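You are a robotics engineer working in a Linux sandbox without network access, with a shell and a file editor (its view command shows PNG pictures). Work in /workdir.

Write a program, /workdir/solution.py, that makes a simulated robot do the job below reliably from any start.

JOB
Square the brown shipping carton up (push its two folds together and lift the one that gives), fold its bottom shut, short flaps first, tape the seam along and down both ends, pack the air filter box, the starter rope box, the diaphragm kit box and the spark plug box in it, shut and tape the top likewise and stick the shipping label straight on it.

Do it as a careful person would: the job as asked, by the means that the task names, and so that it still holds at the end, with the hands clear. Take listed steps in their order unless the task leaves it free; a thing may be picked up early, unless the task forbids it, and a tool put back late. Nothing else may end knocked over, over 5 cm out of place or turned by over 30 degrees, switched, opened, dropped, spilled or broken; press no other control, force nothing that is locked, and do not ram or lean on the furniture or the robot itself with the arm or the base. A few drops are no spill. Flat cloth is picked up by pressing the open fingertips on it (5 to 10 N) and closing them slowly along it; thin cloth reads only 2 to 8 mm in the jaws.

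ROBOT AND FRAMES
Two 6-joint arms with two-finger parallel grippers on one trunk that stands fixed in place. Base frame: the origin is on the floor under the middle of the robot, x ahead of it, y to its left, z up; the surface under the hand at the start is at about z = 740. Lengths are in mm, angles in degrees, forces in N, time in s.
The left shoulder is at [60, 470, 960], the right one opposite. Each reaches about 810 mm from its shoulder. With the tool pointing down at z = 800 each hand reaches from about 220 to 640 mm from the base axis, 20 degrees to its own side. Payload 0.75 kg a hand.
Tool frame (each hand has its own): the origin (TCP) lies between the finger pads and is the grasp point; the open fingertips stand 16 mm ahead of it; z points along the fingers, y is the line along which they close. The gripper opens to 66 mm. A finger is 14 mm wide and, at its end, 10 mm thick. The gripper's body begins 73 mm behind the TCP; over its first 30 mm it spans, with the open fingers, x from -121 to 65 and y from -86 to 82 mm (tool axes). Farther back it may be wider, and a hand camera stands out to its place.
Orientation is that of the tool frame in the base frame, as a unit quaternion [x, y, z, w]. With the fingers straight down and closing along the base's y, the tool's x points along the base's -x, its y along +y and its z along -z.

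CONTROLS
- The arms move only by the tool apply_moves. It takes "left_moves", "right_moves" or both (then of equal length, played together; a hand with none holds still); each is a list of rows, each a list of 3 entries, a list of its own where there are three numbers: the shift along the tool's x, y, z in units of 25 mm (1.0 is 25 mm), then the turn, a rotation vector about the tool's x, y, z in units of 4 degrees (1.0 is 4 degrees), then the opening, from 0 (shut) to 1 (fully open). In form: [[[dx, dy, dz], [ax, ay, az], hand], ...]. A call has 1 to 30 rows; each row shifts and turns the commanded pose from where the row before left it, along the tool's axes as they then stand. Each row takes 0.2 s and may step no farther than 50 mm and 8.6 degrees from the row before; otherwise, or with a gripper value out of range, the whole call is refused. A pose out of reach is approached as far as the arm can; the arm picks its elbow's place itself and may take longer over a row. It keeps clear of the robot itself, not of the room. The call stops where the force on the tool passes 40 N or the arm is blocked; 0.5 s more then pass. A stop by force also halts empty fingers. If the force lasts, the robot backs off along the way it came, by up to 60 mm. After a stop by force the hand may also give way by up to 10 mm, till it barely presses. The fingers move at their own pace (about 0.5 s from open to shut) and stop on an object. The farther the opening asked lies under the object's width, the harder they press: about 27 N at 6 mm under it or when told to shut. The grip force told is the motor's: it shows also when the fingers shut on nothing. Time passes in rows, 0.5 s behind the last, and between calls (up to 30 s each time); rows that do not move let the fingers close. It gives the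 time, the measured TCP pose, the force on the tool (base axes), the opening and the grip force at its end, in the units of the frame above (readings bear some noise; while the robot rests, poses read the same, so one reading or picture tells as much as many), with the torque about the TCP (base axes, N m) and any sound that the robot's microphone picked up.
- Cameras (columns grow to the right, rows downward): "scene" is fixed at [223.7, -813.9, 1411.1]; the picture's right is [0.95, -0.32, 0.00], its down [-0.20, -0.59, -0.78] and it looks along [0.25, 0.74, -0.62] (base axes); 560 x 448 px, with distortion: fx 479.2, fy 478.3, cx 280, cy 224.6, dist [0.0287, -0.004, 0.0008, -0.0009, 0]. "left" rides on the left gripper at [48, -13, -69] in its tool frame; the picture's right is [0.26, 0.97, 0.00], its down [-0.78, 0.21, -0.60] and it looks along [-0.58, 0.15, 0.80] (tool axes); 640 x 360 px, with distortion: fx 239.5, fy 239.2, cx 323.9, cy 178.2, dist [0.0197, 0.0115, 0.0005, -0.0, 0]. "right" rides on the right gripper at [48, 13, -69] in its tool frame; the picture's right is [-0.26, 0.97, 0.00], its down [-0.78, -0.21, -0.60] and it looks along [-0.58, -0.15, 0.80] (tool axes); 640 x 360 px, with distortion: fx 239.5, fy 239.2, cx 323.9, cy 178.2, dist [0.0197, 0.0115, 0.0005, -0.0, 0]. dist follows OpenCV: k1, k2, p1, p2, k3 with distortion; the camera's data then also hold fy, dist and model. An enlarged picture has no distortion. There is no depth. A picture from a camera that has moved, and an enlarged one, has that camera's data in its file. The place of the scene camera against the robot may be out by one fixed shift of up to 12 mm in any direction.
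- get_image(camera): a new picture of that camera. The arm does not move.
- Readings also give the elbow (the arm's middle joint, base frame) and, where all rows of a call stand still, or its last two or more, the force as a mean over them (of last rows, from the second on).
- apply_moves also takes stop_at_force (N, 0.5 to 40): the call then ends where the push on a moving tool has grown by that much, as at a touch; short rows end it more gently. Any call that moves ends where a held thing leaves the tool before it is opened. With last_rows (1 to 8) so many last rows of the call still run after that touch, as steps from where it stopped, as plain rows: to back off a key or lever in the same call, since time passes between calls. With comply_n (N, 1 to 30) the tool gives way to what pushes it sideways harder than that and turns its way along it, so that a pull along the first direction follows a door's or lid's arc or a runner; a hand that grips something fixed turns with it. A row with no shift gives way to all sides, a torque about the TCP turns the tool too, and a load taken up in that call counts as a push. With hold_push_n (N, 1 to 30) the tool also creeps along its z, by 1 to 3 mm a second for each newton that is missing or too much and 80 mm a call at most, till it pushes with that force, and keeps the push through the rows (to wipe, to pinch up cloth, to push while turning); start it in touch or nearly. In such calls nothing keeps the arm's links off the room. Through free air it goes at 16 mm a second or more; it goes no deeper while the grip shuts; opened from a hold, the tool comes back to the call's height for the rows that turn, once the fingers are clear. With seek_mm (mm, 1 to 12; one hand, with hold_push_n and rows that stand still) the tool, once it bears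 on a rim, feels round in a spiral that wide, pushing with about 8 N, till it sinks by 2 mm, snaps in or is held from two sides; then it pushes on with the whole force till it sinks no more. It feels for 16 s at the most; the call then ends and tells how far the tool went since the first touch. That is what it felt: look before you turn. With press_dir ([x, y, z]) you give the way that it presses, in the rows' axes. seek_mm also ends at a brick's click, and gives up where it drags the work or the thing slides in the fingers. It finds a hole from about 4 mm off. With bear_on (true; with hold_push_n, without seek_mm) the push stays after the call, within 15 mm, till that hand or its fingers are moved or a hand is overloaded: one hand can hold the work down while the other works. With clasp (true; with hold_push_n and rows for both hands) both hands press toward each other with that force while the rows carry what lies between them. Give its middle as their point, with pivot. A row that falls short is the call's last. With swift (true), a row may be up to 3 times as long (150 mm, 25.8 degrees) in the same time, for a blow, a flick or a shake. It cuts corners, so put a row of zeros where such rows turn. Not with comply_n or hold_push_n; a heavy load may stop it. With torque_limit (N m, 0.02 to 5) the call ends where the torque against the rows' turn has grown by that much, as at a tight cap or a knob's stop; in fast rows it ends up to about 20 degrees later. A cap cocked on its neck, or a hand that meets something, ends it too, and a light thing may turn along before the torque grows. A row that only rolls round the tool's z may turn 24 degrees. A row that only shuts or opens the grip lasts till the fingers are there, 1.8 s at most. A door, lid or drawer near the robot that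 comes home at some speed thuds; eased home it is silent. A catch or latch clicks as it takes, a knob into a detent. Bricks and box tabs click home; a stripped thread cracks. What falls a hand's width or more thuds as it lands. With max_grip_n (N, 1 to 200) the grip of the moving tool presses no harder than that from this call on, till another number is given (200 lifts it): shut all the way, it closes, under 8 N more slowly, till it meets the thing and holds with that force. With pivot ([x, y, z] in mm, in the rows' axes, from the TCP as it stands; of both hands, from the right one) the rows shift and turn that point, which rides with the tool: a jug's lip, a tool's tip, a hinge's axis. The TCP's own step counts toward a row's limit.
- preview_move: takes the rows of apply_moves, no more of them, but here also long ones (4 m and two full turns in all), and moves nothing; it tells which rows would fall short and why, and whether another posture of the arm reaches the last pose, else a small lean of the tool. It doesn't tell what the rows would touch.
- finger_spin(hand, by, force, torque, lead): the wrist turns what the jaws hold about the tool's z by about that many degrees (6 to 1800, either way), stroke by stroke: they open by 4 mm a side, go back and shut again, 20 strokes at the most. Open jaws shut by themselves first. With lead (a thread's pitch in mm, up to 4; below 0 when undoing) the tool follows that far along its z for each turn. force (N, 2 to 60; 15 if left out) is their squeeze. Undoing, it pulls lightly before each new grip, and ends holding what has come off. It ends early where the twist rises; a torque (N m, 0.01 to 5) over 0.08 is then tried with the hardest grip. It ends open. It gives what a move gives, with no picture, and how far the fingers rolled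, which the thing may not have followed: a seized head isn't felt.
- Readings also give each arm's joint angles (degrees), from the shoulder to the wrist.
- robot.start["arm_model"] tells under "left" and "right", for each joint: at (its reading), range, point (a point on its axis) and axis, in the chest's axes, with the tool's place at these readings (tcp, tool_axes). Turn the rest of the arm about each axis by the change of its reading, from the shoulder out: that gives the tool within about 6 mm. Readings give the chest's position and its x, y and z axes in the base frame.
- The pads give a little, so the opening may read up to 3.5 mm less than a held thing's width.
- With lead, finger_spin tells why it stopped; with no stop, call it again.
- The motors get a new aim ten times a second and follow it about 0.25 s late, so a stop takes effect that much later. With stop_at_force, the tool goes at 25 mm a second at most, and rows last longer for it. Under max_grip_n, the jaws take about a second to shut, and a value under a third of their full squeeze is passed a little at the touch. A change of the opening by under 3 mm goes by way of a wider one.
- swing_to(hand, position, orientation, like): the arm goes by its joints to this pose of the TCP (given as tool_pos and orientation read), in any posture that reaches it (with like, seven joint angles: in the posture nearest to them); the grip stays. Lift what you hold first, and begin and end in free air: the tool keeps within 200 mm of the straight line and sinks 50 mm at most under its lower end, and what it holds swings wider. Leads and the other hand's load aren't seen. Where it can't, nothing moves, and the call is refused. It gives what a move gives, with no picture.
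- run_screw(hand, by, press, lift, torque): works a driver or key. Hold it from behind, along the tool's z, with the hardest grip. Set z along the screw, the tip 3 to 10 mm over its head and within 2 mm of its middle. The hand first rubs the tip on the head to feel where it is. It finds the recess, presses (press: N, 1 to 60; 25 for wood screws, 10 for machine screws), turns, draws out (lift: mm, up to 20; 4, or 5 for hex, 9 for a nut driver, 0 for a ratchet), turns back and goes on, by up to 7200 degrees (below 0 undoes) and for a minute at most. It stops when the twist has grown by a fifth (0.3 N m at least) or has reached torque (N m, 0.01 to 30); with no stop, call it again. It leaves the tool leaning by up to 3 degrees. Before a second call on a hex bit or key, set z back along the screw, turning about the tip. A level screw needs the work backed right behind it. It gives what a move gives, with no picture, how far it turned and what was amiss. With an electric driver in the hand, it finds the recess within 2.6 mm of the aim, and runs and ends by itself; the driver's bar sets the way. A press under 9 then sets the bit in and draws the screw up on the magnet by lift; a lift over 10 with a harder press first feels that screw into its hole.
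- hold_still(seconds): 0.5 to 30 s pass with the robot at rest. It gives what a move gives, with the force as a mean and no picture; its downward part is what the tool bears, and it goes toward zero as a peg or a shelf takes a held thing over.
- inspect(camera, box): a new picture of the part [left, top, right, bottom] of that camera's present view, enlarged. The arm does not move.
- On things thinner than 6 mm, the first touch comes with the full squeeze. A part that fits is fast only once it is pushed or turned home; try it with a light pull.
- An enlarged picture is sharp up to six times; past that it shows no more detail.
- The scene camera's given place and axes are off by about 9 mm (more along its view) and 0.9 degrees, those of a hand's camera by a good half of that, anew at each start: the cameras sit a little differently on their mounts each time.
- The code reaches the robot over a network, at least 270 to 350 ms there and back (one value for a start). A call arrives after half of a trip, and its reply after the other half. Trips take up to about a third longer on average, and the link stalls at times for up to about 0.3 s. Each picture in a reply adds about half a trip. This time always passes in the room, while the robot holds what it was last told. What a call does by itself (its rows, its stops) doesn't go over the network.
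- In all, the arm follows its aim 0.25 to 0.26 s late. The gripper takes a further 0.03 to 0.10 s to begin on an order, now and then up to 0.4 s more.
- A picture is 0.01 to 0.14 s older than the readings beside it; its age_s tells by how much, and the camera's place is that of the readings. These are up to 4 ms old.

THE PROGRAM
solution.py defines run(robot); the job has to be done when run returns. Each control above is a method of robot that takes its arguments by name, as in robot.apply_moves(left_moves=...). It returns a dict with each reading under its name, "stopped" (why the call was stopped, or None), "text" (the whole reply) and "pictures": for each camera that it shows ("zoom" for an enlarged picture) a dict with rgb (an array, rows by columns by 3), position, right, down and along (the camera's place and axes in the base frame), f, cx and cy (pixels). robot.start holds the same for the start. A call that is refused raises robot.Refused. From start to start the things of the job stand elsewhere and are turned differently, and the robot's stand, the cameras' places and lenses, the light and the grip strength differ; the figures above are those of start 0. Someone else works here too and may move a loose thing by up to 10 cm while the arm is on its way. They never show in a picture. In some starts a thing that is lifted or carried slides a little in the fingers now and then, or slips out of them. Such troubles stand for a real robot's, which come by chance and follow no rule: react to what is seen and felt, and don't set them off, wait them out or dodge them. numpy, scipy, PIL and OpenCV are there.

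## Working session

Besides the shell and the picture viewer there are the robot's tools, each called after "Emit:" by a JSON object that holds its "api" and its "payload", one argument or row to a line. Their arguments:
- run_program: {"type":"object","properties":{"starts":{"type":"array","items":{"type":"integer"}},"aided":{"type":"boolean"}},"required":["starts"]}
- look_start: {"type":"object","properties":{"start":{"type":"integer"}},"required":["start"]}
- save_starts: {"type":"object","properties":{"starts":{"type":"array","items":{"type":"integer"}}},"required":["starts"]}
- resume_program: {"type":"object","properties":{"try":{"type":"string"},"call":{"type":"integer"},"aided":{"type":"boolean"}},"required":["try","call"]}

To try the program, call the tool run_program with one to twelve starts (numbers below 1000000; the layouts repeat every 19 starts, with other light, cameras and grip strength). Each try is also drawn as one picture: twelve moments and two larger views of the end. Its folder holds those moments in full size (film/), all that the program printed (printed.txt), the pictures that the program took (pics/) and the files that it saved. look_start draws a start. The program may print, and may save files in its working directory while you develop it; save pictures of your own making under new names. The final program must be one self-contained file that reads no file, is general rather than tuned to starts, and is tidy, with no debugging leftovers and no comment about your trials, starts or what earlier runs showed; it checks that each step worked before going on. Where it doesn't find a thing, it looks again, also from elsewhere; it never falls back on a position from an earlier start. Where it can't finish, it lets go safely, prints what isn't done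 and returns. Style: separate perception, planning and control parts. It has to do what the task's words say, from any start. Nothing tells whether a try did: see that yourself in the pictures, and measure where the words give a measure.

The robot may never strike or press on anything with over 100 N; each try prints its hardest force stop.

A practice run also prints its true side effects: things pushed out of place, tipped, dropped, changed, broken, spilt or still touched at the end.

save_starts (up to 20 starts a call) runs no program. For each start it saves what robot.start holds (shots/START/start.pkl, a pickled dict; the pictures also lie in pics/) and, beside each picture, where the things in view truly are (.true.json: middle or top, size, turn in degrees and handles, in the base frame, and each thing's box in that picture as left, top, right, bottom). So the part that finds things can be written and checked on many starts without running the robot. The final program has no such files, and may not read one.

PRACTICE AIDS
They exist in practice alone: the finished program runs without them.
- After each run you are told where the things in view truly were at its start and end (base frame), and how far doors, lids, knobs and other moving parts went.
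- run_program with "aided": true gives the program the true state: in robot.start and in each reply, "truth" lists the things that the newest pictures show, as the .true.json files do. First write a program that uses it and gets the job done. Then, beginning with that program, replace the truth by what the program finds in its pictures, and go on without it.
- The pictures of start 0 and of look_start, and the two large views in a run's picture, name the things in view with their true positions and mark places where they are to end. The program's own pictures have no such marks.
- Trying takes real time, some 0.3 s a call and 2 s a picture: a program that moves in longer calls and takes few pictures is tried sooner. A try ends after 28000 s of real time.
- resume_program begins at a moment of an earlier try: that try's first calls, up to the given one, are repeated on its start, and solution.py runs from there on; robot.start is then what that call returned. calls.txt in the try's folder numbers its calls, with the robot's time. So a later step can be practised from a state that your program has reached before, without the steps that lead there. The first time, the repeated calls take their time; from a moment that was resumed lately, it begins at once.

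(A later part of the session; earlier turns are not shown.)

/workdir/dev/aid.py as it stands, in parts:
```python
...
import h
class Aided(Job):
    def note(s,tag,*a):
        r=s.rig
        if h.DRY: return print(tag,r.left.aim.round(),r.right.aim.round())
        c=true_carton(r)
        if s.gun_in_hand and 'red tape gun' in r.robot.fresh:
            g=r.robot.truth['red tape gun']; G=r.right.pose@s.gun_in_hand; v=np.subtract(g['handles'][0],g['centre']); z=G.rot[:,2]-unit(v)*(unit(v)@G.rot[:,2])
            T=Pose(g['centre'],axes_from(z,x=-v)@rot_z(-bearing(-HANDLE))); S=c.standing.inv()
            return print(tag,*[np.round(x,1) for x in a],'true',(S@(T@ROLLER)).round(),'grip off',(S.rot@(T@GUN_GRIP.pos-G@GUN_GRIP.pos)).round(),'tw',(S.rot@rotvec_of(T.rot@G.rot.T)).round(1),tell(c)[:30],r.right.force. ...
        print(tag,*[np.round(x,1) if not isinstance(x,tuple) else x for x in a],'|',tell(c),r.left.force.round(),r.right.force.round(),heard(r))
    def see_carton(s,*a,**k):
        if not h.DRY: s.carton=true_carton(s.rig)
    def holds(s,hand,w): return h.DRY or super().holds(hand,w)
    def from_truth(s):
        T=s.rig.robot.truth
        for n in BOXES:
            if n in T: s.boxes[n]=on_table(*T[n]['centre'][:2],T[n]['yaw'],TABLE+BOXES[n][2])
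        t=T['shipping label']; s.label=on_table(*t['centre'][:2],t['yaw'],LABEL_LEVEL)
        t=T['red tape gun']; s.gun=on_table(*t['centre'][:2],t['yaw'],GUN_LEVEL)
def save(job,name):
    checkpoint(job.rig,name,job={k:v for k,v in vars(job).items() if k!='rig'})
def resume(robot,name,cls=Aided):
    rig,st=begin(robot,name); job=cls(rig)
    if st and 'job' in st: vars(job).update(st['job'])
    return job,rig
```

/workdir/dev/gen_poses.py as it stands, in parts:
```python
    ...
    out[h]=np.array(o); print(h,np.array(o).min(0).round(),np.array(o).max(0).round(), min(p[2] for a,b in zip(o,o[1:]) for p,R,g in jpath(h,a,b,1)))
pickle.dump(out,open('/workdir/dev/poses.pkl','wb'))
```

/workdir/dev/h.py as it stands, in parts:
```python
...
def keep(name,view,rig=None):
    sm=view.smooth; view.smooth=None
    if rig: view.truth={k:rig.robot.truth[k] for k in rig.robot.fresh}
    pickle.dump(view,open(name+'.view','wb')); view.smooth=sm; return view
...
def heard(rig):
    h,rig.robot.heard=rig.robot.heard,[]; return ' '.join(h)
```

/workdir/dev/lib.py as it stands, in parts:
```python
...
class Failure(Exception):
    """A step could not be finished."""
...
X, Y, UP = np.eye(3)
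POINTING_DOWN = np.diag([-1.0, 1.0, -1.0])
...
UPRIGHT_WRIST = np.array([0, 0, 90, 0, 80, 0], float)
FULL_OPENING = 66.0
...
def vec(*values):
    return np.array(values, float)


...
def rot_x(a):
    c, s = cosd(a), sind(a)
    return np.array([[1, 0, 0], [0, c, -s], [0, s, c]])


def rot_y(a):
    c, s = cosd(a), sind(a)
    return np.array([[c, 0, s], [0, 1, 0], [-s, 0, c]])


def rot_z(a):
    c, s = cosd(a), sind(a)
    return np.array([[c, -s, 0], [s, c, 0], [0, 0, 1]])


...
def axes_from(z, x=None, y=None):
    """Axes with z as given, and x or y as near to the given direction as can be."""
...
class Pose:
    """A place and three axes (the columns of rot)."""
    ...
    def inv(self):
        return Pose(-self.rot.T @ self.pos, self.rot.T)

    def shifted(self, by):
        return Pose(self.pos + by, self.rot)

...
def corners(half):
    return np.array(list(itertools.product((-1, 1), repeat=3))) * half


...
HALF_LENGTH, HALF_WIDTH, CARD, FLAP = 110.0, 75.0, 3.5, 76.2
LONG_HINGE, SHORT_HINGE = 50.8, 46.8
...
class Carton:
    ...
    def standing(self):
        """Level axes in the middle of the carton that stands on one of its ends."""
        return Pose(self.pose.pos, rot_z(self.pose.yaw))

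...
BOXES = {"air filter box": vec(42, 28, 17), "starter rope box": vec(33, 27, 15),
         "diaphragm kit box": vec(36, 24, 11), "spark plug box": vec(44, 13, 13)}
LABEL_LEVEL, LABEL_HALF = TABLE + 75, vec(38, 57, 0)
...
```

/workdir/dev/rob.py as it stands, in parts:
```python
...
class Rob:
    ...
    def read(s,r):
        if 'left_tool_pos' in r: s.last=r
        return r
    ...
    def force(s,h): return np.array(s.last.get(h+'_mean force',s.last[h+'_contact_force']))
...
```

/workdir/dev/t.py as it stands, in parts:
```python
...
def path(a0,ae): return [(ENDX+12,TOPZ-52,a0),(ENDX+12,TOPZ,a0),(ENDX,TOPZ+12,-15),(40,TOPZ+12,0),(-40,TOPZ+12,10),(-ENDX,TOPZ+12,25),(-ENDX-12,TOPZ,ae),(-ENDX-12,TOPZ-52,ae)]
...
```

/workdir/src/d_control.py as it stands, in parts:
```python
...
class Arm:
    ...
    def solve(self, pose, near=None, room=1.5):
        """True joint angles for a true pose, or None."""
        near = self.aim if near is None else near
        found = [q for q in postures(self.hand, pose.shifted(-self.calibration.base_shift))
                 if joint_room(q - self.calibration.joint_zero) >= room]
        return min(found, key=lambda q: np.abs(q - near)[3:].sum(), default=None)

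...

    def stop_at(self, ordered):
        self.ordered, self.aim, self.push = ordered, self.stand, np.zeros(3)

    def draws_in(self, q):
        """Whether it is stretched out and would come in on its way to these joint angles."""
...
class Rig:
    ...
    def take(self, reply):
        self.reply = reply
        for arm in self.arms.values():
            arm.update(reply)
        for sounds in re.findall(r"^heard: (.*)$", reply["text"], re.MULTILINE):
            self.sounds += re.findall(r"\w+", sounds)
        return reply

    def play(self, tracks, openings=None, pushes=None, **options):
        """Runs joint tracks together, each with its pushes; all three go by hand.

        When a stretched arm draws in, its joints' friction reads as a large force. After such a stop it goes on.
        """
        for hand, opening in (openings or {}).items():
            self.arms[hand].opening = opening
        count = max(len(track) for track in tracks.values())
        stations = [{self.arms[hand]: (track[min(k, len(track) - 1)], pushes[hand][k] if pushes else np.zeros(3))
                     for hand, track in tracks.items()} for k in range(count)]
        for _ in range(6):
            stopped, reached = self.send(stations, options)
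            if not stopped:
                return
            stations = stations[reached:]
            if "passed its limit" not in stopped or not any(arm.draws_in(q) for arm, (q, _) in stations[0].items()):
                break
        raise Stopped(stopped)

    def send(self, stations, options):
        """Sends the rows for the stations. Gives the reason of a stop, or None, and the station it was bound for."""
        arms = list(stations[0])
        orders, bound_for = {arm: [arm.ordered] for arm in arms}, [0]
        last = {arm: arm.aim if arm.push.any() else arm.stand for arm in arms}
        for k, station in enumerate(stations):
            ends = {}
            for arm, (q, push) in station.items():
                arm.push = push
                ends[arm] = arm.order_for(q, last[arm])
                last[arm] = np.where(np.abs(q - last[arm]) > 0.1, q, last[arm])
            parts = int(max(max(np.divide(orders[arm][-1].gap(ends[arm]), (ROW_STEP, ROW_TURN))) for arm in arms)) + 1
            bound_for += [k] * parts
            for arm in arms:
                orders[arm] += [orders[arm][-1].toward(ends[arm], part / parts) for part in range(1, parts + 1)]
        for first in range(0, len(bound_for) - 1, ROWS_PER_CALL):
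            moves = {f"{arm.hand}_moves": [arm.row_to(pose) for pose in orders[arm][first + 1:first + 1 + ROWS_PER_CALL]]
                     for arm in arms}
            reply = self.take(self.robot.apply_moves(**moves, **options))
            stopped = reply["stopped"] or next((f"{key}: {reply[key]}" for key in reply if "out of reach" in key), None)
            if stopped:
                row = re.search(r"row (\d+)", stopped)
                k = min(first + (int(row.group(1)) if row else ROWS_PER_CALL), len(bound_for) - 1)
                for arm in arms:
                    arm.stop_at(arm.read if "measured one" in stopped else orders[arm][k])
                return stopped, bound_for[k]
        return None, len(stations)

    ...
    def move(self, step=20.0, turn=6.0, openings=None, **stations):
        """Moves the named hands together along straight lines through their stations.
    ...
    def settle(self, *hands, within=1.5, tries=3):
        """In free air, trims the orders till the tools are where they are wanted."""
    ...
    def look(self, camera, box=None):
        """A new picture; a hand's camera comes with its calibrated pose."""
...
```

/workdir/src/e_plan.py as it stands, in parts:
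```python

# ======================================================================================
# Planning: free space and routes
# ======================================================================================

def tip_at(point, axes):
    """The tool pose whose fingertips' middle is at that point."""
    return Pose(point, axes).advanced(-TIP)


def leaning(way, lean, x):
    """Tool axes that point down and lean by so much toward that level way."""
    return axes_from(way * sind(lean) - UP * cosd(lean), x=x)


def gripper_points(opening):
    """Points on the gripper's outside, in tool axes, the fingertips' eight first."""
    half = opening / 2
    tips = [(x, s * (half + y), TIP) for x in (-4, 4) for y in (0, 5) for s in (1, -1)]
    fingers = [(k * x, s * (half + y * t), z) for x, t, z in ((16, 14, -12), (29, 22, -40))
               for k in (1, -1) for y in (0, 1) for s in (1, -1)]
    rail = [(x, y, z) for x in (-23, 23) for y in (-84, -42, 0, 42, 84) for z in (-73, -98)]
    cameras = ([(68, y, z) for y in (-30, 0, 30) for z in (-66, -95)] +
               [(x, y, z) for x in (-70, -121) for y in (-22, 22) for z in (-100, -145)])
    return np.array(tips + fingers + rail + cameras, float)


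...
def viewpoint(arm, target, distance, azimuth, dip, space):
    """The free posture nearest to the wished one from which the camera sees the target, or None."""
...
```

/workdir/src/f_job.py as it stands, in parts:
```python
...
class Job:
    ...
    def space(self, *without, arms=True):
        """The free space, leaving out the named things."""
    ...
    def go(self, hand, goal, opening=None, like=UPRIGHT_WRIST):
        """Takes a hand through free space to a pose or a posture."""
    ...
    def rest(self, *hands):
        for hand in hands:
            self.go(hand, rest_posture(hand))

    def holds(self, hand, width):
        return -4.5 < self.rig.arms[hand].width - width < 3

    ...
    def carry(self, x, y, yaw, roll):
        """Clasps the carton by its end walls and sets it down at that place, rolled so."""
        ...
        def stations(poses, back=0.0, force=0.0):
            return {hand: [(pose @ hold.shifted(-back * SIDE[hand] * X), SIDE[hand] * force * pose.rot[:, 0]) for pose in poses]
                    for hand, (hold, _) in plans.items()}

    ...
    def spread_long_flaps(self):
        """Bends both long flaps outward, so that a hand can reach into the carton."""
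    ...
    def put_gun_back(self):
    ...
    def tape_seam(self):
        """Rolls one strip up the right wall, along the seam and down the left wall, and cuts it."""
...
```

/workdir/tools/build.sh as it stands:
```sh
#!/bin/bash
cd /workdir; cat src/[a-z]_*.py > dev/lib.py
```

```bash
cd /workdir; python3 - <<'E'
s=open('src/d_control.py').read()
s=s.replace('''                for arm in arms:
                    arm.stop_at(arm.read if "measured one" in stopped else orders[arm][k])
''','''                for arm in self.arms.values():
                    arm.ordered = arm.read if "measured one" in stopped else orders[arm][k] if arm in arms else arm.ordered
                for arm in arms:
                    arm.aim, arm.push = arm.stand, np.zeros(3)
''')
s=s.replace('''    def stop_at(self, ordered):
        self.ordered, self.aim, self.push = ordered, self.stand, np.zeros(3)

''','')
s=s.replace('''            stations = stations[reached:]
''','''            stations = stations[reached:]
            for arm in self.arms.values():
                if arm.hand not in tracks:
                    self.send([{arm: (arm.aim, arm.push)}], {})
''')
s=s.replace('''        When a stretched arm draws in, its joints' friction reads as a large force. After such a stop it goes on.
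''','''        A stop also slackens the other arm, so that is told its order again. When a stretched arm
        draws in, its joints' friction reads as a large force; after such a stop it goes on.
''')
open('src/d_control.py','w').write(s)
s=open('src/e_plan.py').read()
s+='''

# ======================================================================================
# Planning: the boxes
# ======================================================================================

GRIP_DEPTH, FLOOR = 15.0, CARD / 2 - SHORT_HINGE

# Where each box goes, in the order of packing: its end of the carton and the box it lies on.
PILES = {"air filter box": (1, None), "starter rope box": (-1, None),
         "diaphragm kit box": (-1, "starter rope box"), "spark plug box": (1, "air filter box")}


def box_grip(name, turned=0, lean=0.0, tilt=0.0, shift=0.0):
    """A grip across the box, in its axes. It leans along the box, tilts across it, and is shifted toward the hand's back."""
    axes = rot_z(turned) @ rot_y(lean) @ rot_x(tilt) @ POINTING_DOWN
    return tip_at(rot_z(turned) @ vec(shift, 0, BOXES[name][2] - GRIP_DEPTH), axes)


def packing_pose(name):
    """The tool's pose, in the standing carton's axes, when it lets go of the box."""
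    end, below = PILES[name]
    level = FLOOR + 2 * BOXES[name][2] + (2 * BOXES[below][2] + 2 if below else 0)
    return tip_at(vec(36 * end, 0, max(level - GRIP_DEPTH + 1, LONG_HINGE - 76)), axes_from(-UP, x=end * X))
'''
open('src/e_plan.py','w').write(s)
s=open('src/f_job.py').read()
s+='''
    # ---- Boxes ----

    def take_box(self, hand, name, grip):
        rig, arm = self.rig, self.rig.arms[hand]
        pose = self.boxes[name] @ grip
        self.go(hand, pose.shifted(55 * UP), FULL_OPENING)
        rig.settle(hand)
        rig.move(**{hand: [pose]}, step=15)
        rig.grip(hand, 0)
        if not self.holds(hand, 2 * BOXES[name][1]):
            raise Failure(f"the {name} was missed")
        del self.boxes[name]
        arm.load = grip.inv() @ corners(BOXES[name])
        rig.move(**{hand: [pose.shifted(55 * UP)]})

    def pack_box(self, name):
        rig, arm, at = self.rig, self.rig.left, self.carton.standing
        drop = at @ packing_pose(name)
        over = Pose((*drop.pos[:2], at.pos[2] + 165), drop.rot)
        grips = [box_grip(name, turned, shift=10) for turned in (0, 180)]
        end = arm.solve(over, UPRIGHT_WRIST)
        reachable = [(grip, arm.solve(self.boxes[name] @ grip, UPRIGHT_WRIST, 5)) for grip in grips]
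        grip = min((pair for pair in reachable if pair[1] is not None), key=lambda pair: np.abs(pair[1] - end).sum())[0]
        self.take_box("left", name, grip)
        self.note("taken", arm.width, arm.force)
        self.go("left", over)
        rig.move(left=[drop.shifted(45 * UP)])
        rig.settle("left")
        rig.move(left=[drop], step=10)
        self.note("down", arm.pose.pos - drop.pos, arm.width)
        rig.grip("left", FULL_OPENING)
        arm.load = ()
        rig.move(left=[over.shifted(-15 * UP)])
'''
open('src/f_job.py','w').write(s)
E
sh tools/build.sh; cat > solution.py <<'E'
import sys; sys.path.insert(0,'/workdir/dev')
from aid import *
def run(robot):
    job,rig=resume(robot,'gun2'); job.quiet=True
    job.tape_seam(); print(heard(rig)); job.quiet=False; save(job,'taped2'); job.put_gun_back(); job.see_carton(); print(rig.robot.truth['red tape gun']['centre'])
    job.go('right',viewpoint(rig.right,job.carton.pose.pos,330,100,45,job.space())); keep('v1',rig.look('right'),rig)
    job.go('left',viewpoint(rig.left,job.carton.pose.pos,330,-60,40,job.space())); keep('v2',rig.look('left'),rig)
    job.carry(410,30,-90,-90); job.note('lying'); job.see_carton()
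    job.carry(395,75,-90,0); job.note('upright'); job.see_carton(); save(job,'upright')
    job.spread_long_flaps(); job.note('spread'); job.see_carton(); job.rest('right'); save(job,'spread')
    job.boxes['diaphragm kit box']=job.boxes['diaphragm kit box']
    for n in PILES:
        if n.startswith('dia'): continue
        job.pack_box(n); keep('p'+n[:3],rig.look('left'),rig); t=rig.robot.truth[n]; print(n,job.carton.standing.inv()@t['centre'],t['yaw'],t['tilt'])
    save(job,'packed3')
E
python3 - <<'E'
s=open('/workdir/dev/aid.py').read()
s=s.replace("class Aided(Job):\n    def note(s,tag,*a):\n","class Aided(Job):\n    quiet=False\n    def note(s,tag,*a):\n        if s.quiet: return\n")
open('/workdir/dev/aid.py','w').write(s)
E
cd dev; python3 dry.py 038_start14 gun2 2>&1 | tail -n 24 | cut -c1-150
```

```text
    job.spread_long_flaps(); job.note('spread'); job.see_carton(); job.rest('right'); save(job,'spread')
    ~~~~~~~~~~~~~~~~~~~~~^^
  File "/workdir/dev/lib.py", line 1251, in spread_long_flaps
    self.go(hand, at @ spreading(hand, 15).shifted(50 * UP), 0)
    ~~~~~~~^^^^^^^^^^^^^^^^^^^^^^^^^^^^^^^^^^^^^^^^^^^^^^^^^^^^
  File "/workdir/dev/lib.py", line 1176, in go
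    self.rig.play({hand: track}, None if opening is None else {hand: opening})
    ~~~~~~~~~~~~~^^^^^^^^^^^^^^^^^^^^^^^^^^^^^^^^^^^^^^^^^^^^^^^^^^^^^^^^^^^^^
  File "/workdir/dev/lib.py", line 703, in play
    stopped, reached = self.send(stations, options)
                       ~~~~~~~~~^^^^^^^^^^^^^^^^^^^
  File "/workdir/dev/lib.py", line 732, in send
    reply = self.take(self.robot.apply_moves(**moves, **options))
                      ~~~~~~~~~~~~~~~~~~~~~~^^^^^^^^^^^^^^^^^^^^
  File "/workdir/dev/h.py", line 17, in g
    s.n+=1; r=f(**kw); s._t(r)
              ~^^^^^^
  File "/workdir/dev/dry.py", line 21, in apply_moves
    for d,a,g in kw.get(k+'_moves',[]): s.cmd[k]=s.cmd[k]@Pose(np.array(d)*25,rot_of(np.array(a)*4)); s.w[k]=g*66; s.reply()
                                                                                                                   ~~~~~~~^^
  File "/workdir/dev/dry.py", line 14, in reply
    q=inverse(k,s.cmd[k],s.q[k],-1); assert q is not None,(k,s.cmd[k].pos); s.q[k]=q
                                            ^^^^^^^^^^^^^
AssertionError: ('right', array([ 113.6, -451.8, 1479.8]))
```

```bash
cd /workdir; ls; ls src dev tools; wc -l src/*.py; cat solution.py | tail -80
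```

```text
dev
pics
runs
shots
solution.py
src
start0
tools
v
dev:
__pycache__
aid.py
cal.py
coll.py
dry.py
flaps.py
gen_poses.py
h.py
kin.py
lay.py
lib.py
ob.pkl
plot.py
poses.pkl
rob.py
t.py
t1.py
t10.py
t11.py
t12.py
t13.py
t14.py
t15.py
t16.py
t17.py
t18.py
t19.py
t2.py
t20.py
t21.py
t3.py
t4.py
t5.py
t6.py
t7.py
t8.py
t9.py
vis.py
x_006_start14_left.pkl
x_006_start14_right.pkl
x_006_start15_left.pkl
x_006_start15_right.pkl

src:
a_geometry.py
b_camera.py
d_control.py
e_plan.py
f_job.py

tools:
build.sh
mont.py
  308 src/a_geometry.py
  253 src/b_camera.py
  239 src/d_control.py
  331 src/e_plan.py
  237 src/f_job.py
 1368 total
import sys; sys.path.insert(0,'/workdir/dev')
from aid import *
def run(robot):
    job,rig=resume(robot,'gun2'); job.quiet=True
    job.tape_seam(); print(heard(rig)); job.quiet=False; save(job,'taped2'); job.put_gun_back(); job.see_carton(); print(rig.robot.truth['red tape gun']['centre'])
    job.go('right',viewpoint(rig.right,job.carton.pose.pos,330,100,45,job.space())); keep('v1',rig.look('right'),rig)
    job.go('left',viewpoint(rig.left,job.carton.pose.pos,330,-60,40,job.space())); keep('v2',rig.look('left'),rig)
    job.carry(410,30,-90,-90); job.note('lying'); job.see_carton()
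    job.carry(395,75,-90,0); job.note('upright'); job.see_carton(); save(job,'upright')
    job.spread_long_flaps(); job.note('spread'); job.see_carton(); job.rest('right'); save(job,'spread')
    job.boxes['diaphragm kit box']=job.boxes['diaphragm kit box']
    for n in PILES:
        if n.startswith('dia'): continue
        job.pack_box(n); keep('p'+n[:3],rig.look('left'),rig); t=rig.robot.truth[n]; print(n,job.carton.standing.inv()@t['centre'],t['yaw'],t['tilt'])
    save(job,'packed3')
```

```bash
cd /workdir; cat src/a_geometry.py
```

```text
"""Squares up, tapes, packs, shuts and labels a shipping carton with two arms.

Parts: geometry and kinematics, perception, control, planning, and the job's steps.
Lengths are in mm, angles in degrees, forces in N; places are in the base frame.
"""
import itertools
import re

import cv2
import numpy as np
from scipy.ndimage import map_coordinates
from scipy.optimize import least_squares
from scipy.spatial.distance import cdist
from scipy.spatial.transform import Rotation


class Failure(Exception):
    """A step could not be finished."""


# ======================================================================================
# Geometry and kinematics
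# ======================================================================================

TABLE = 740.0
HANDS = ("left", "right")
SIDE = {"left": 1, "right": -1}
X, Y, UP = np.eye(3)
POINTING_DOWN = np.diag([-1.0, 1.0, -1.0])
JOINT_RANGE = np.array([[-175, 175], [-104, 70], [2, 178], [-175, 175], [-105, 126], [-175, 175]], float)
ELBOW_OFFSET, UPPER_ARM, FOREARM, WRIST_TO_TCP = 59.5, 300.0, 300.0, 199.7
UPRIGHT_WRIST = np.array([0, 0, 90, 0, 80, 0], float)
FULL_OPENING = 66.0
TIP = 16.0


def vec(*values):
    return np.array(values, float)


def unit(v):
    return np.asarray(v, float) / np.linalg.norm(v)


def cosd(a):
    return np.cos(np.radians(a))


def sind(a):
    return np.sin(np.radians(a))


def bearing(v):
    return float(np.degrees(np.arctan2(v[1], v[0])))


def wrap(angle, period=360.0):
    return (angle + period / 2) % period - period / 2


def rot_x(a):
    c, s = cosd(a), sind(a)
    return np.array([[1, 0, 0], [0, c, -s], [0, s, c]])


def rot_y(a):
    c, s = cosd(a), sind(a)
    return np.array([[c, 0, s], [0, 1, 0], [-s, 0, c]])


def rot_z(a):
    c, s = cosd(a), sind(a)
    return np.array([[c, -s, 0], [s, c, 0], [0, 0, 1]])


def rot_of(rotvec):
    return cv2.Rodrigues(np.radians(np.asarray(rotvec, float)))[0]


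def rotvec_of(rot):
    return np.degrees(Rotation.from_matrix(rot).as_rotvec())


def axes_from(z, x=None, y=None):
    """Axes with z as given, and x or y as near to the given direction as can be."""
    z = unit(z)
    if y is None:
        y = np.cross(z, x)
    x = unit(np.cross(y, z))
    return np.column_stack([x, np.cross(z, x), z])


class Pose:
    """A place and three axes (the columns of rot)."""

    def __init__(self, pos=(0, 0, 0), rot=np.eye(3)):
        self.pos, self.rot = np.array(pos, float), np.array(rot, float)

    def __matmul__(self, other):
        if isinstance(other, Pose):
            return Pose(self.pos + self.rot @ other.pos, self.rot @ other.rot)
        return np.asarray(other, float) @ self.rot.T + self.pos

    def inv(self):
        return Pose(-self.rot.T @ self.pos, self.rot.T)

    def shifted(self, by):
        return Pose(self.pos + by, self.rot)

    def advanced(self, by):
        return self.shifted(by * self.rot[:, 2])

    def toward(self, other, part):
        turn = rot_of(part * rotvec_of(self.rot.T @ other.rot))
        return Pose(self.pos + part * (other.pos - self.pos), self.rot @ turn)

    def gap(self, other):
        """Distance and angle to another pose."""
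        return np.linalg.norm(other.pos - self.pos), np.linalg.norm(rotvec_of(self.rot.T @ other.rot))

    @property
    def yaw(self):
        return bearing(self.rot[:, 0])


def on_table(x, y, yaw=0.0, z=TABLE):
    return Pose((x, y, z), rot_z(yaw))


def corners(half):
    return np.array(list(itertools.product((-1, 1), repeat=3))) * half


def off_block(points, pose, half):
    """How far the points are outside a block with those half sizes; below 0 inside it."""
    over = np.abs((points - pose.pos) @ pose.rot) - half
    return np.linalg.norm(np.maximum(over, 0), axis=-1) + np.minimum(over.max(-1), 0)


def shoulder(hand):
    return vec(60, 470 * SIDE[hand], 960)


def arm_points(hand, q):
    """Elbow, wrist and tool pose at these joint angles."""
    s = -SIDE[hand]
    rot = rot_z(s * q[0]) @ rot_y(q[1])
    elbow = shoulder(hand) + rot @ vec(ELBOW_OFFSET, 0, UPPER_ARM)
    rot = rot @ rot_y(q[2])
    wrist = elbow + FOREARM * rot[:, 2]
    rot = rot @ rot_z(s * q[3]) @ rot_y(q[4]) @ rot_z(s * q[5])
    return elbow, wrist, Pose(wrist + WRIST_TO_TCP * rot[:, 2], rot)


def forward(hand, q):
    return arm_points(hand, q)[2]


def joint_axes(hand, q):
    """A point on each joint's axis, and the axes."""
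    s = -SIDE[hand]
    elbow, wrist, tool = arm_points(hand, q)
    across = rot_z(s * q[0])[:, 1]
    fore = rot_z(s * q[0]) @ rot_y(q[1] + q[2]) @ rot_z(s * q[3])
    return (np.array([shoulder(hand), shoulder(hand), elbow, wrist, wrist, wrist]),
            np.array([s * UP, across, across, s * fore[:, 2], fore[:, 1], s * tool.rot[:, 2]]))


def joint_torques(hand, q, point, force):
    """The joints' torques (N m) that a force at that point makes."""
    origins, axes = joint_axes(hand, q)
    return (np.cross(point - origins, force) * axes).sum(1) / 1000


def postures(hand, pose):
    """Both sets of joint angles (wrist flipped or not) that give the pose, whatever the ranges."""
    s = -SIDE[hand]
    wrist = pose.pos - WRIST_TO_TCP * pose.rot[:, 2] - shoulder(hand)
    out, upper = np.hypot(wrist[0], wrist[1]), np.hypot(ELBOW_OFFSET, UPPER_ARM)
    cos_bend = (wrist @ wrist - upper ** 2 - FOREARM ** 2) / (2 * upper * FOREARM)
    if abs(cos_bend) > 1:
        return []
    bend, lead = np.degrees(np.arccos(cos_bend)), bearing((UPPER_ARM, ELBOW_OFFSET))
    q1, q3 = bearing(wrist), bend + lead
    q2 = bearing((wrist[2], out)) - bearing((upper + FOREARM * cos_bend, FOREARM * sind(bend))) - lead
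    m = (rot_z(q1) @ rot_y(q2 + q3)).T @ pose.rot
    q5 = np.degrees(np.arccos(np.clip(m[2, 2], -1, 1)))
    return [vec(s * q1, q2, q3, s * bearing(k * m[:, 2]), k * q5, s * bearing((-k * m[2, 0], k * m[2, 1])))
            for k in (1, -1)]


def joint_room(q):
    """How far the joints are from the ends of their ranges; a nearly straight arm counts as an end."""
    return min(np.minimum(q - JOINT_RANGE[:, 0], JOINT_RANGE[:, 1] - q).min(), q[2] - 20)


def inverse(hand, pose, near=UPRIGHT_WRIST, room=0.0):
    """The reachable posture nearest to the given one, or None."""
    found = [q for q in postures(hand, pose) if joint_room(q) >= room]
    return min(found, key=lambda q: np.abs(q - near)[3:].sum(), default=None)


def line(start, *goals, step=30.0, turn=6.0):
    """Poses along straight lines through the goals, in steps of at most that length and turn."""
    path = []
    for goal in goals:
        distance, angle = start.gap(goal)
        count = max(1, int(np.ceil(max(distance / step, angle / turn) - 1e-6)))
        path += [start.toward(goal, k / count) for k in range(1, count + 1)]
        start = goal
    return path


def joint_line(hand, start, goal, step=36.0, turn=7.0):
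    """Joint angles along a straight line in joint space, in steps that keep the tool to those limits."""
    fine = np.linspace(start, goal, 25)
    poses = [forward(hand, q) for q in fine]
    cost = np.cumsum([0] + [max(np.divide(a.gap(b), (step, turn))) + 1e-6 for a, b in zip(poses, poses[1:])])
    parts = np.interp(np.linspace(0, cost[-1], int(np.ceil(cost[-1])) + 1), cost, np.linspace(0, 1, 25))
    return [start + part * (goal - start) for part in parts[1:]]


# The carton's measures, from hinge to hinge: half its length and width, the card's thickness,
# and for the long and the short flaps how far their hinges are from the middle.
HALF_LENGTH, HALF_WIDTH, CARD, FLAP = 110.0, 75.0, 3.5, 76.2
LONG_HINGE, SHORT_HINGE = 50.8, 46.8
HALF_OUTSIDE = vec(HALF_LENGTH + CARD, HALF_WIDTH + CARD, LONG_HINGE + CARD / 2)
WALLS, BOTTOM, TOP = ("left", "right", "front", "back"), -1, 1


class Carton:
    """The carton in axes at its middle: x toward the right wall, y toward the front wall, z toward the top.

    The corner angle is 0 when it is flat and 90 when it is square; a flap's is 0 when open and 90 when shut.
    """

    def __init__(self, pose, corner=90.0, flaps=None):
        self.pose, self.corner = pose, corner
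        self.flaps = {**{(wall, end): 0.0 for wall in WALLS for end in (BOTTOM, TOP)}, **(flaps or {})}

    @staticmethod
    def lying(front, corner):
        """The carton that lies on its front wall, whose middle is at that place on the table."""
        middle = (HALF_WIDTH * cosd(corner), 0, CARD + HALF_WIDTH * sind(corner))
        return Carton(front @ Pose(middle, rot_x(-90)), corner)

    def wall(self, name):
        """Axes in the middle of a wall's card, with y toward the top and z outward."""
        across = vec(cosd(self.corner), -sind(self.corner), 0)
        if name in ("left", "right"):
            middle, outward = vec(HALF_LENGTH, 0, 0), np.cross(UP, across)
        else:
            middle, outward = -HALF_WIDTH * across, vec(0, 1, 0)
        sign = 1 if name in ("right", "front") else -1
        return self.pose @ Pose(sign * (middle + outward * CARD / 2), axes_from(sign * outward, y=UP))

    def flap(self, name, end, angle=None):
        """Axes in the middle of a flap's hinge, with y toward its free edge and z outward."""
        hinge = SHORT_HINGE if name in ("left", "right") else LONG_HINGE
        angle = self.flaps[name, end] if angle is None else angle
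        return self.wall(name) @ Pose((0, end * hinge, 0), rot_z(90 - 90 * end) @ rot_x(-angle))

    def panels(self):
        """Each wall and flap by name: the axes in its middle, and its half sizes."""
        found = {}
        for name in WALLS:
            half, hinge = (HALF_WIDTH, SHORT_HINGE) if name in ("left", "right") else (HALF_LENGTH, LONG_HINGE)
            found[name] = self.wall(name), vec(half, hinge, CARD / 2)
            for end in (BOTTOM, TOP):
                found[name, end] = self.flap(name, end) @ Pose((0, FLAP / 2, 0)), vec(half - 2, FLAP / 2, CARD / 2)
        return found

    def points(self):
        """The corners of all its panels."""
        return np.concatenate([pose @ corners(half) for pose, half in self.panels().values()])

    def moved(self, pose):
        return Carton(pose, self.corner, self.flaps)

    @property
    def upper_end(self):
        return TOP if self.pose.rot[2, 2] > 0 else BOTTOM

    @property
    def standing(self):
        """Level axes in the middle of the carton that stands on one of its ends."""
        return Pose(self.pose.pos, rot_z(self.pose.yaw))

    def upper_flaps(self):
        """The flaps of the upper end, by where they are as seen from the robot."""
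        end = self.upper_end
        far, near = ("front", "back") if end == TOP else ("back", "front")
        return {"left": ("left", end), "right": ("right", end), "far": (far, end), "near": (near, end)}

    def set_upper(self, **angles):
        self.flaps.update({self.upper_flaps()[place]: angle for place, angle in angles.items()})


# The tape gun, in axes at its middle as it lies: x from the handle to the roller, y toward the roll.
GUN_LEVEL, GUN_WEIGHT = TABLE + 29, 4.5
GUN_MASS_CENTRE, ROLL, ROLL_RADIUS, ROLLER, ROLLER_RADIUS = vec(30, 0, 0), vec(35.5, 8.5, 0), 55.0, vec(141.5, -51, 0), 12.0
HANDLE, HANDLE_HALF = vec(-88.5, -17, 0), vec(65, 11, 15)

# Half sizes of the boxes, and of the label, whose y points along it into its feeder.
BOXES = {"air filter box": vec(42, 28, 17), "starter rope box": vec(33, 27, 15),
         "diaphragm kit box": vec(36, 24, 11), "spark plug box": vec(44, 13, 13)}
LABEL_LEVEL, LABEL_HALF = TABLE + 75, vec(38, 57, 0)
FEEDER, FEEDER_HALF = vec(0, 32, -37.5), vec(60, 59, 37.5)
```

```bash
cd /workdir; cat src/d_control.py
```

```text
# ======================================================================================
# Control
# ======================================================================================

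# The joints' stiffness (N m a degree), their friction (degrees), and the sag and added friction
# (degrees) that come with each metre of the arm's overhang.
STIFFNESS = vec(1.3, 4.6, 4.8, 0.65, 1.5, 0.15)
FRICTION = vec(0.17, 0.12, 0.34, 0.2, 0.22, 0.19)
SAG, LOAD_FRICTION = vec(0, 1.22, 0.85, 2.72, 1.35, 0), vec(0, 0.77, 0.24, 0, 0, 0)
ROW_STEP, ROW_TURN, ROWS_PER_CALL = 49.0, 8.4, 30


class Stopped(Failure):
    """The robot ended a move early."""


class Arm:
    """One arm: takes true poses and turns them into rows for the robot."""

    def __init__(self, hand, start):
        self.hand, self.calibration = hand, Calibration(hand)
        self.update(start)
        self.ordered = self.read          # the pose that the robot has been told
        self.aim = self.joints.copy()     # the true joint angles that are wanted
        self.lean = np.zeros(6)           # the share of each joint's friction that the order makes up for
        self.trim = np.zeros(6)           # what the order adds for sag that the model misses
        self.contact = TIP * UP           # the point, in tool axes, with which it pushes
        self.push = np.zeros(3)           # the force with which it pushes there
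        self.weight = None                # a held thing's centre of mass in tool axes, and its weight
        self.load = ()                    # points on the held thing, in tool axes
        self.opening = min(self.width, FULL_OPENING)

    def update(self, reply):
        def value(name):
            return reply[f"{self.hand}_{name}"]

        self.read = Pose(value("tool_pos"), Rotation.from_quat(value("orientation")).as_matrix())
        self.joints = np.delete(np.array(value("joint angles"), float), 2)
        self.force = np.array(reply.get(f"{self.hand}_mean force", value("contact_force")), float)
        self.width = float(value("width"))

    def set_calibration(self, calibration):
        self.aim = self.aim + calibration.joint_zero - self.calibration.joint_zero
        self.calibration = calibration

    def pose_at(self, q):
        return forward(self.hand, q).shifted(self.calibration.base_shift)

    @property
    def pose(self):
        """Where the tool truly is."""
        return self.calibration.tool(self.read, self.joints)

    @property
    def touch(self):
        """Where the point with which it pushes truly is."""
        return self.pose @ self.contact

    @property
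    def goal(self):
        """Where the tool is wanted."""
        return self.pose_at(self.aim)

    def solve(self, pose, near=None, room=1.5):
        """True joint angles for a true pose, or None."""
        near = self.aim if near is None else near
        found = [q for q in postures(self.hand, pose.shifted(-self.calibration.base_shift))
                 if joint_room(q - self.calibration.joint_zero) >= room]
        return min(found, key=lambda q: np.abs(q - near)[3:].sum(), default=None)

    def trace(self, path, near=None, room=1.5):
        """Joint angles along a path of poses, or None if a pose is out of reach or the wrist would flip."""
        track = [self.aim if near is None else near]
        for pose in path:
            q = self.solve(pose, track[-1], room)
            if q is None or np.abs(q - track[-1]).max() > 70:
                return None
            track.append(q)
        return track[1:]

    def order_for(self, q, last):
        """The pose to order so that the joints, with their sag and friction, go from last to q."""
        self.lean = np.where(np.abs(q - last) > 0.1, np.sign(q - last), self.lean)
        self.aim = q
        elbow, wrist, tool = arm_points(self.hand, q)
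        overhang = sum(joint_torques(self.hand, q, point, weight * UP) * (np.arange(6) < count)
                       for point, weight, count in ((elbow, 0.8, 2), (wrist, 1.0, 3), (tool.pos, 0.7, 6)))
        motors = q - self.calibration.joint_zero + self.trim + SAG * overhang
        motors += self.lean * (FRICTION + LOAD_FRICTION * np.abs(overhang))
        motors += joint_torques(self.hand, q, tool @ self.contact, self.push) / STIFFNESS
        if self.weight:
            motors += joint_torques(self.hand, q, tool @ self.weight[0], self.weight[1] * UP) / STIFFNESS
        return forward(self.hand, np.clip(motors, JOINT_RANGE[:, 0] + 0.3, JOINT_RANGE[:, 1] - 0.3))

    def row_to(self, pose):
        step = self.ordered.inv() @ pose
        self.ordered = pose
        return [(step.pos / 25).tolist(), (rotvec_of(step.rot) / 4).tolist(), float(np.clip(self.opening / FULL_OPENING, 0, 1))]

    @property
    def stand(self):
        """The true joint angles."""
        q = self.solve(self.pose, self.joints, room=-30)
        return self.joints + self.calibration.joint_zero if q is None else q

    def draws_in(self, q):
        """Whether it is stretched out and would come in on its way to these joint angles."""
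        return self.aim[2] < 80 and (q[2] > self.aim[2] or q[1] < self.aim[1])


class Rig:
    """Both arms, the cameras and the microphone."""

    def __init__(self, robot):
        self.robot = robot
        self.arms = {hand: Arm(hand, robot.start) for hand in HANDS}
        self.left, self.right = self.arms["left"], self.arms["right"]
        self.reply, self.sounds = robot.start, []

    def take(self, reply):
        self.reply = reply
        for arm in self.arms.values():
            arm.update(reply)
        for sounds in re.findall(r"^heard: (.*)$", reply["text"], re.MULTILINE):
            self.sounds += re.findall(r"\w+", sounds)
        return reply

    def play(self, tracks, openings=None, pushes=None, **options):
        """Runs joint tracks together, each with its pushes; all three go by hand.

        A stop also slackens the other arm, so that is told its order again. When a stretched arm
        draws in, its joints' friction reads as a large force; after such a stop it goes on.
        """
        for hand, opening in (openings or {}).items():
            self.arms[hand].opening = opening
        count = max(len(track) for track in tracks.values())
        stations = [{self.arms[hand]: (track[min(k, len(track) - 1)], pushes[hand][k] if pushes else np.zeros(3))
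                     for hand, track in tracks.items()} for k in range(count)]
        for _ in range(6):
            stopped, reached = self.send(stations, options)
            if not stopped:
                return
            stations = stations[reached:]
            for arm in self.arms.values():
                if arm.hand not in tracks:
                    self.send([{arm: (arm.aim, arm.push)}], {})
            if "passed its limit" not in stopped or not any(arm.draws_in(q) for arm, (q, _) in stations[0].items()):
                break
        raise Stopped(stopped)

    def send(self, stations, options):
        """Sends the rows for the stations. Gives the reason of a stop, or None, and the station it was bound for."""
        arms = list(stations[0])
        orders, bound_for = {arm: [arm.ordered] for arm in arms}, [0]
        last = {arm: arm.aim if arm.push.any() else arm.stand for arm in arms}
        for k, station in enumerate(stations):
            ends = {}
            for arm, (q, push) in station.items():
                arm.push = push
                ends[arm] = arm.order_for(q, last[arm])
                last[arm] = np.where(np.abs(q - last[arm]) > 0.1, q, last[arm])
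            parts = int(max(max(np.divide(orders[arm][-1].gap(ends[arm]), (ROW_STEP, ROW_TURN))) for arm in arms)) + 1
            bound_for += [k] * parts
            for arm in arms:
                orders[arm] += [orders[arm][-1].toward(ends[arm], part / parts) for part in range(1, parts + 1)]
        for first in range(0, len(bound_for) - 1, ROWS_PER_CALL):
            moves = {f"{arm.hand}_moves": [arm.row_to(pose) for pose in orders[arm][first + 1:first + 1 + ROWS_PER_CALL]]
                     for arm in arms}
            reply = self.take(self.robot.apply_moves(**moves, **options))
            stopped = reply["stopped"] or next((f"{key}: {reply[key]}" for key in reply if "out of reach" in key), None)
            if stopped:
                row = re.search(r"row (\d+)", stopped)
                k = min(first + (int(row.group(1)) if row else ROWS_PER_CALL), len(bound_for) - 1)
                for arm in self.arms.values():
                    arm.ordered = arm.read if "measured one" in stopped else orders[arm][k] if arm in arms else arm.ordered
                for arm in arms:
                    arm.aim, arm.push = arm.stand, np.zeros(3)
                return stopped, bound_for[k]
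        return None, len(stations)

    def anchor(self, hand):
        """In free air, tells the robot its present order outright, since rows only tell changes."""
        arm = self.arms[hand]
        self.take(self.robot.swing_to(hand=hand, position=arm.ordered.pos.tolist(), like=np.insert(arm.joints, 2, 0).tolist(),
                                      orientation=Rotation.from_matrix(arm.ordered.rot).as_quat().tolist()))

    def move(self, step=20.0, turn=6.0, openings=None, **stations):
        """Moves the named hands together along straight lines through their stations.

        A station is a pose, or a pose and the force with which the hand pushes there.
        """
        keys = {hand: [(self.arms[hand].goal, self.arms[hand].push)] +
                [key if isinstance(key, tuple) else (key, np.zeros(3)) for key in stations[hand]] for hand in stations}
        paths, pushes = {hand: [] for hand in keys}, {hand: [] for hand in keys}
        for k in range(1, len(next(iter(keys.values())))):
            count = max(len(line(keys[hand][k - 1][0], keys[hand][k][0], step=step, turn=turn)) for hand in keys)
            for hand in keys:
                (start, before), (end, after) = keys[hand][k - 1:k + 1]
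                paths[hand] += [start.toward(end, part / count) for part in range(1, count + 1)]
                pushes[hand] += list(np.linspace(before, after, count + 1)[1:])
        tracks = {hand: self.arms[hand].trace(path) for hand, path in paths.items()}
        for hand, track in tracks.items():
            if track is None:
                raise Failure(f"the {hand} hand cannot reach along its way to {paths[hand][-1].pos.round()}")
        self.play(tracks, openings, pushes)

    def grip(self, hand, opening, rows=4, **options):
        """Opens or shuts the fingers and gives their opening."""
        arm = self.arms[hand]
        self.play({hand: [arm.aim] * rows}, {hand: opening}, {hand: [arm.push] * rows}, **options)
        return arm.width

    def settle(self, *hands, within=1.5, tries=3):
        """In free air, trims the orders till the tools are where they are wanted."""
        for _ in range(tries):
            off = [self.arms[h] for h in hands if max(np.divide(self.arms[h].pose.gap(self.arms[h].goal), (1, 0.5))) > within]
            if not off:
                return
            for arm in off:
                arm.trim = arm.trim + 0.6 * np.clip(arm.aim - arm.stand, -3, 3)
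            self.play({arm.hand: [arm.aim] for arm in off})

    def wait(self, seconds):
        self.take(self.robot.hold_still(seconds=seconds))

    def look(self, camera, box=None):
        """A new picture; a hand's camera comes with its calibrated pose."""
        if box is None:
            reply = self.robot.get_image(camera=camera)
        else:
            reply = self.robot.inspect(camera=camera, box=[int(v) for v in box])
        view = View(next(iter(reply["pictures"].values())))
        if camera in self.arms:
            arm = self.arms[camera]
            view.hand, view.read, view.joints, view.tool, view.opening = camera, arm.read, arm.joints, arm.pose, arm.width
            view.pose = arm.calibration.camera(view.told, arm.read, arm.joints)
        return view
```

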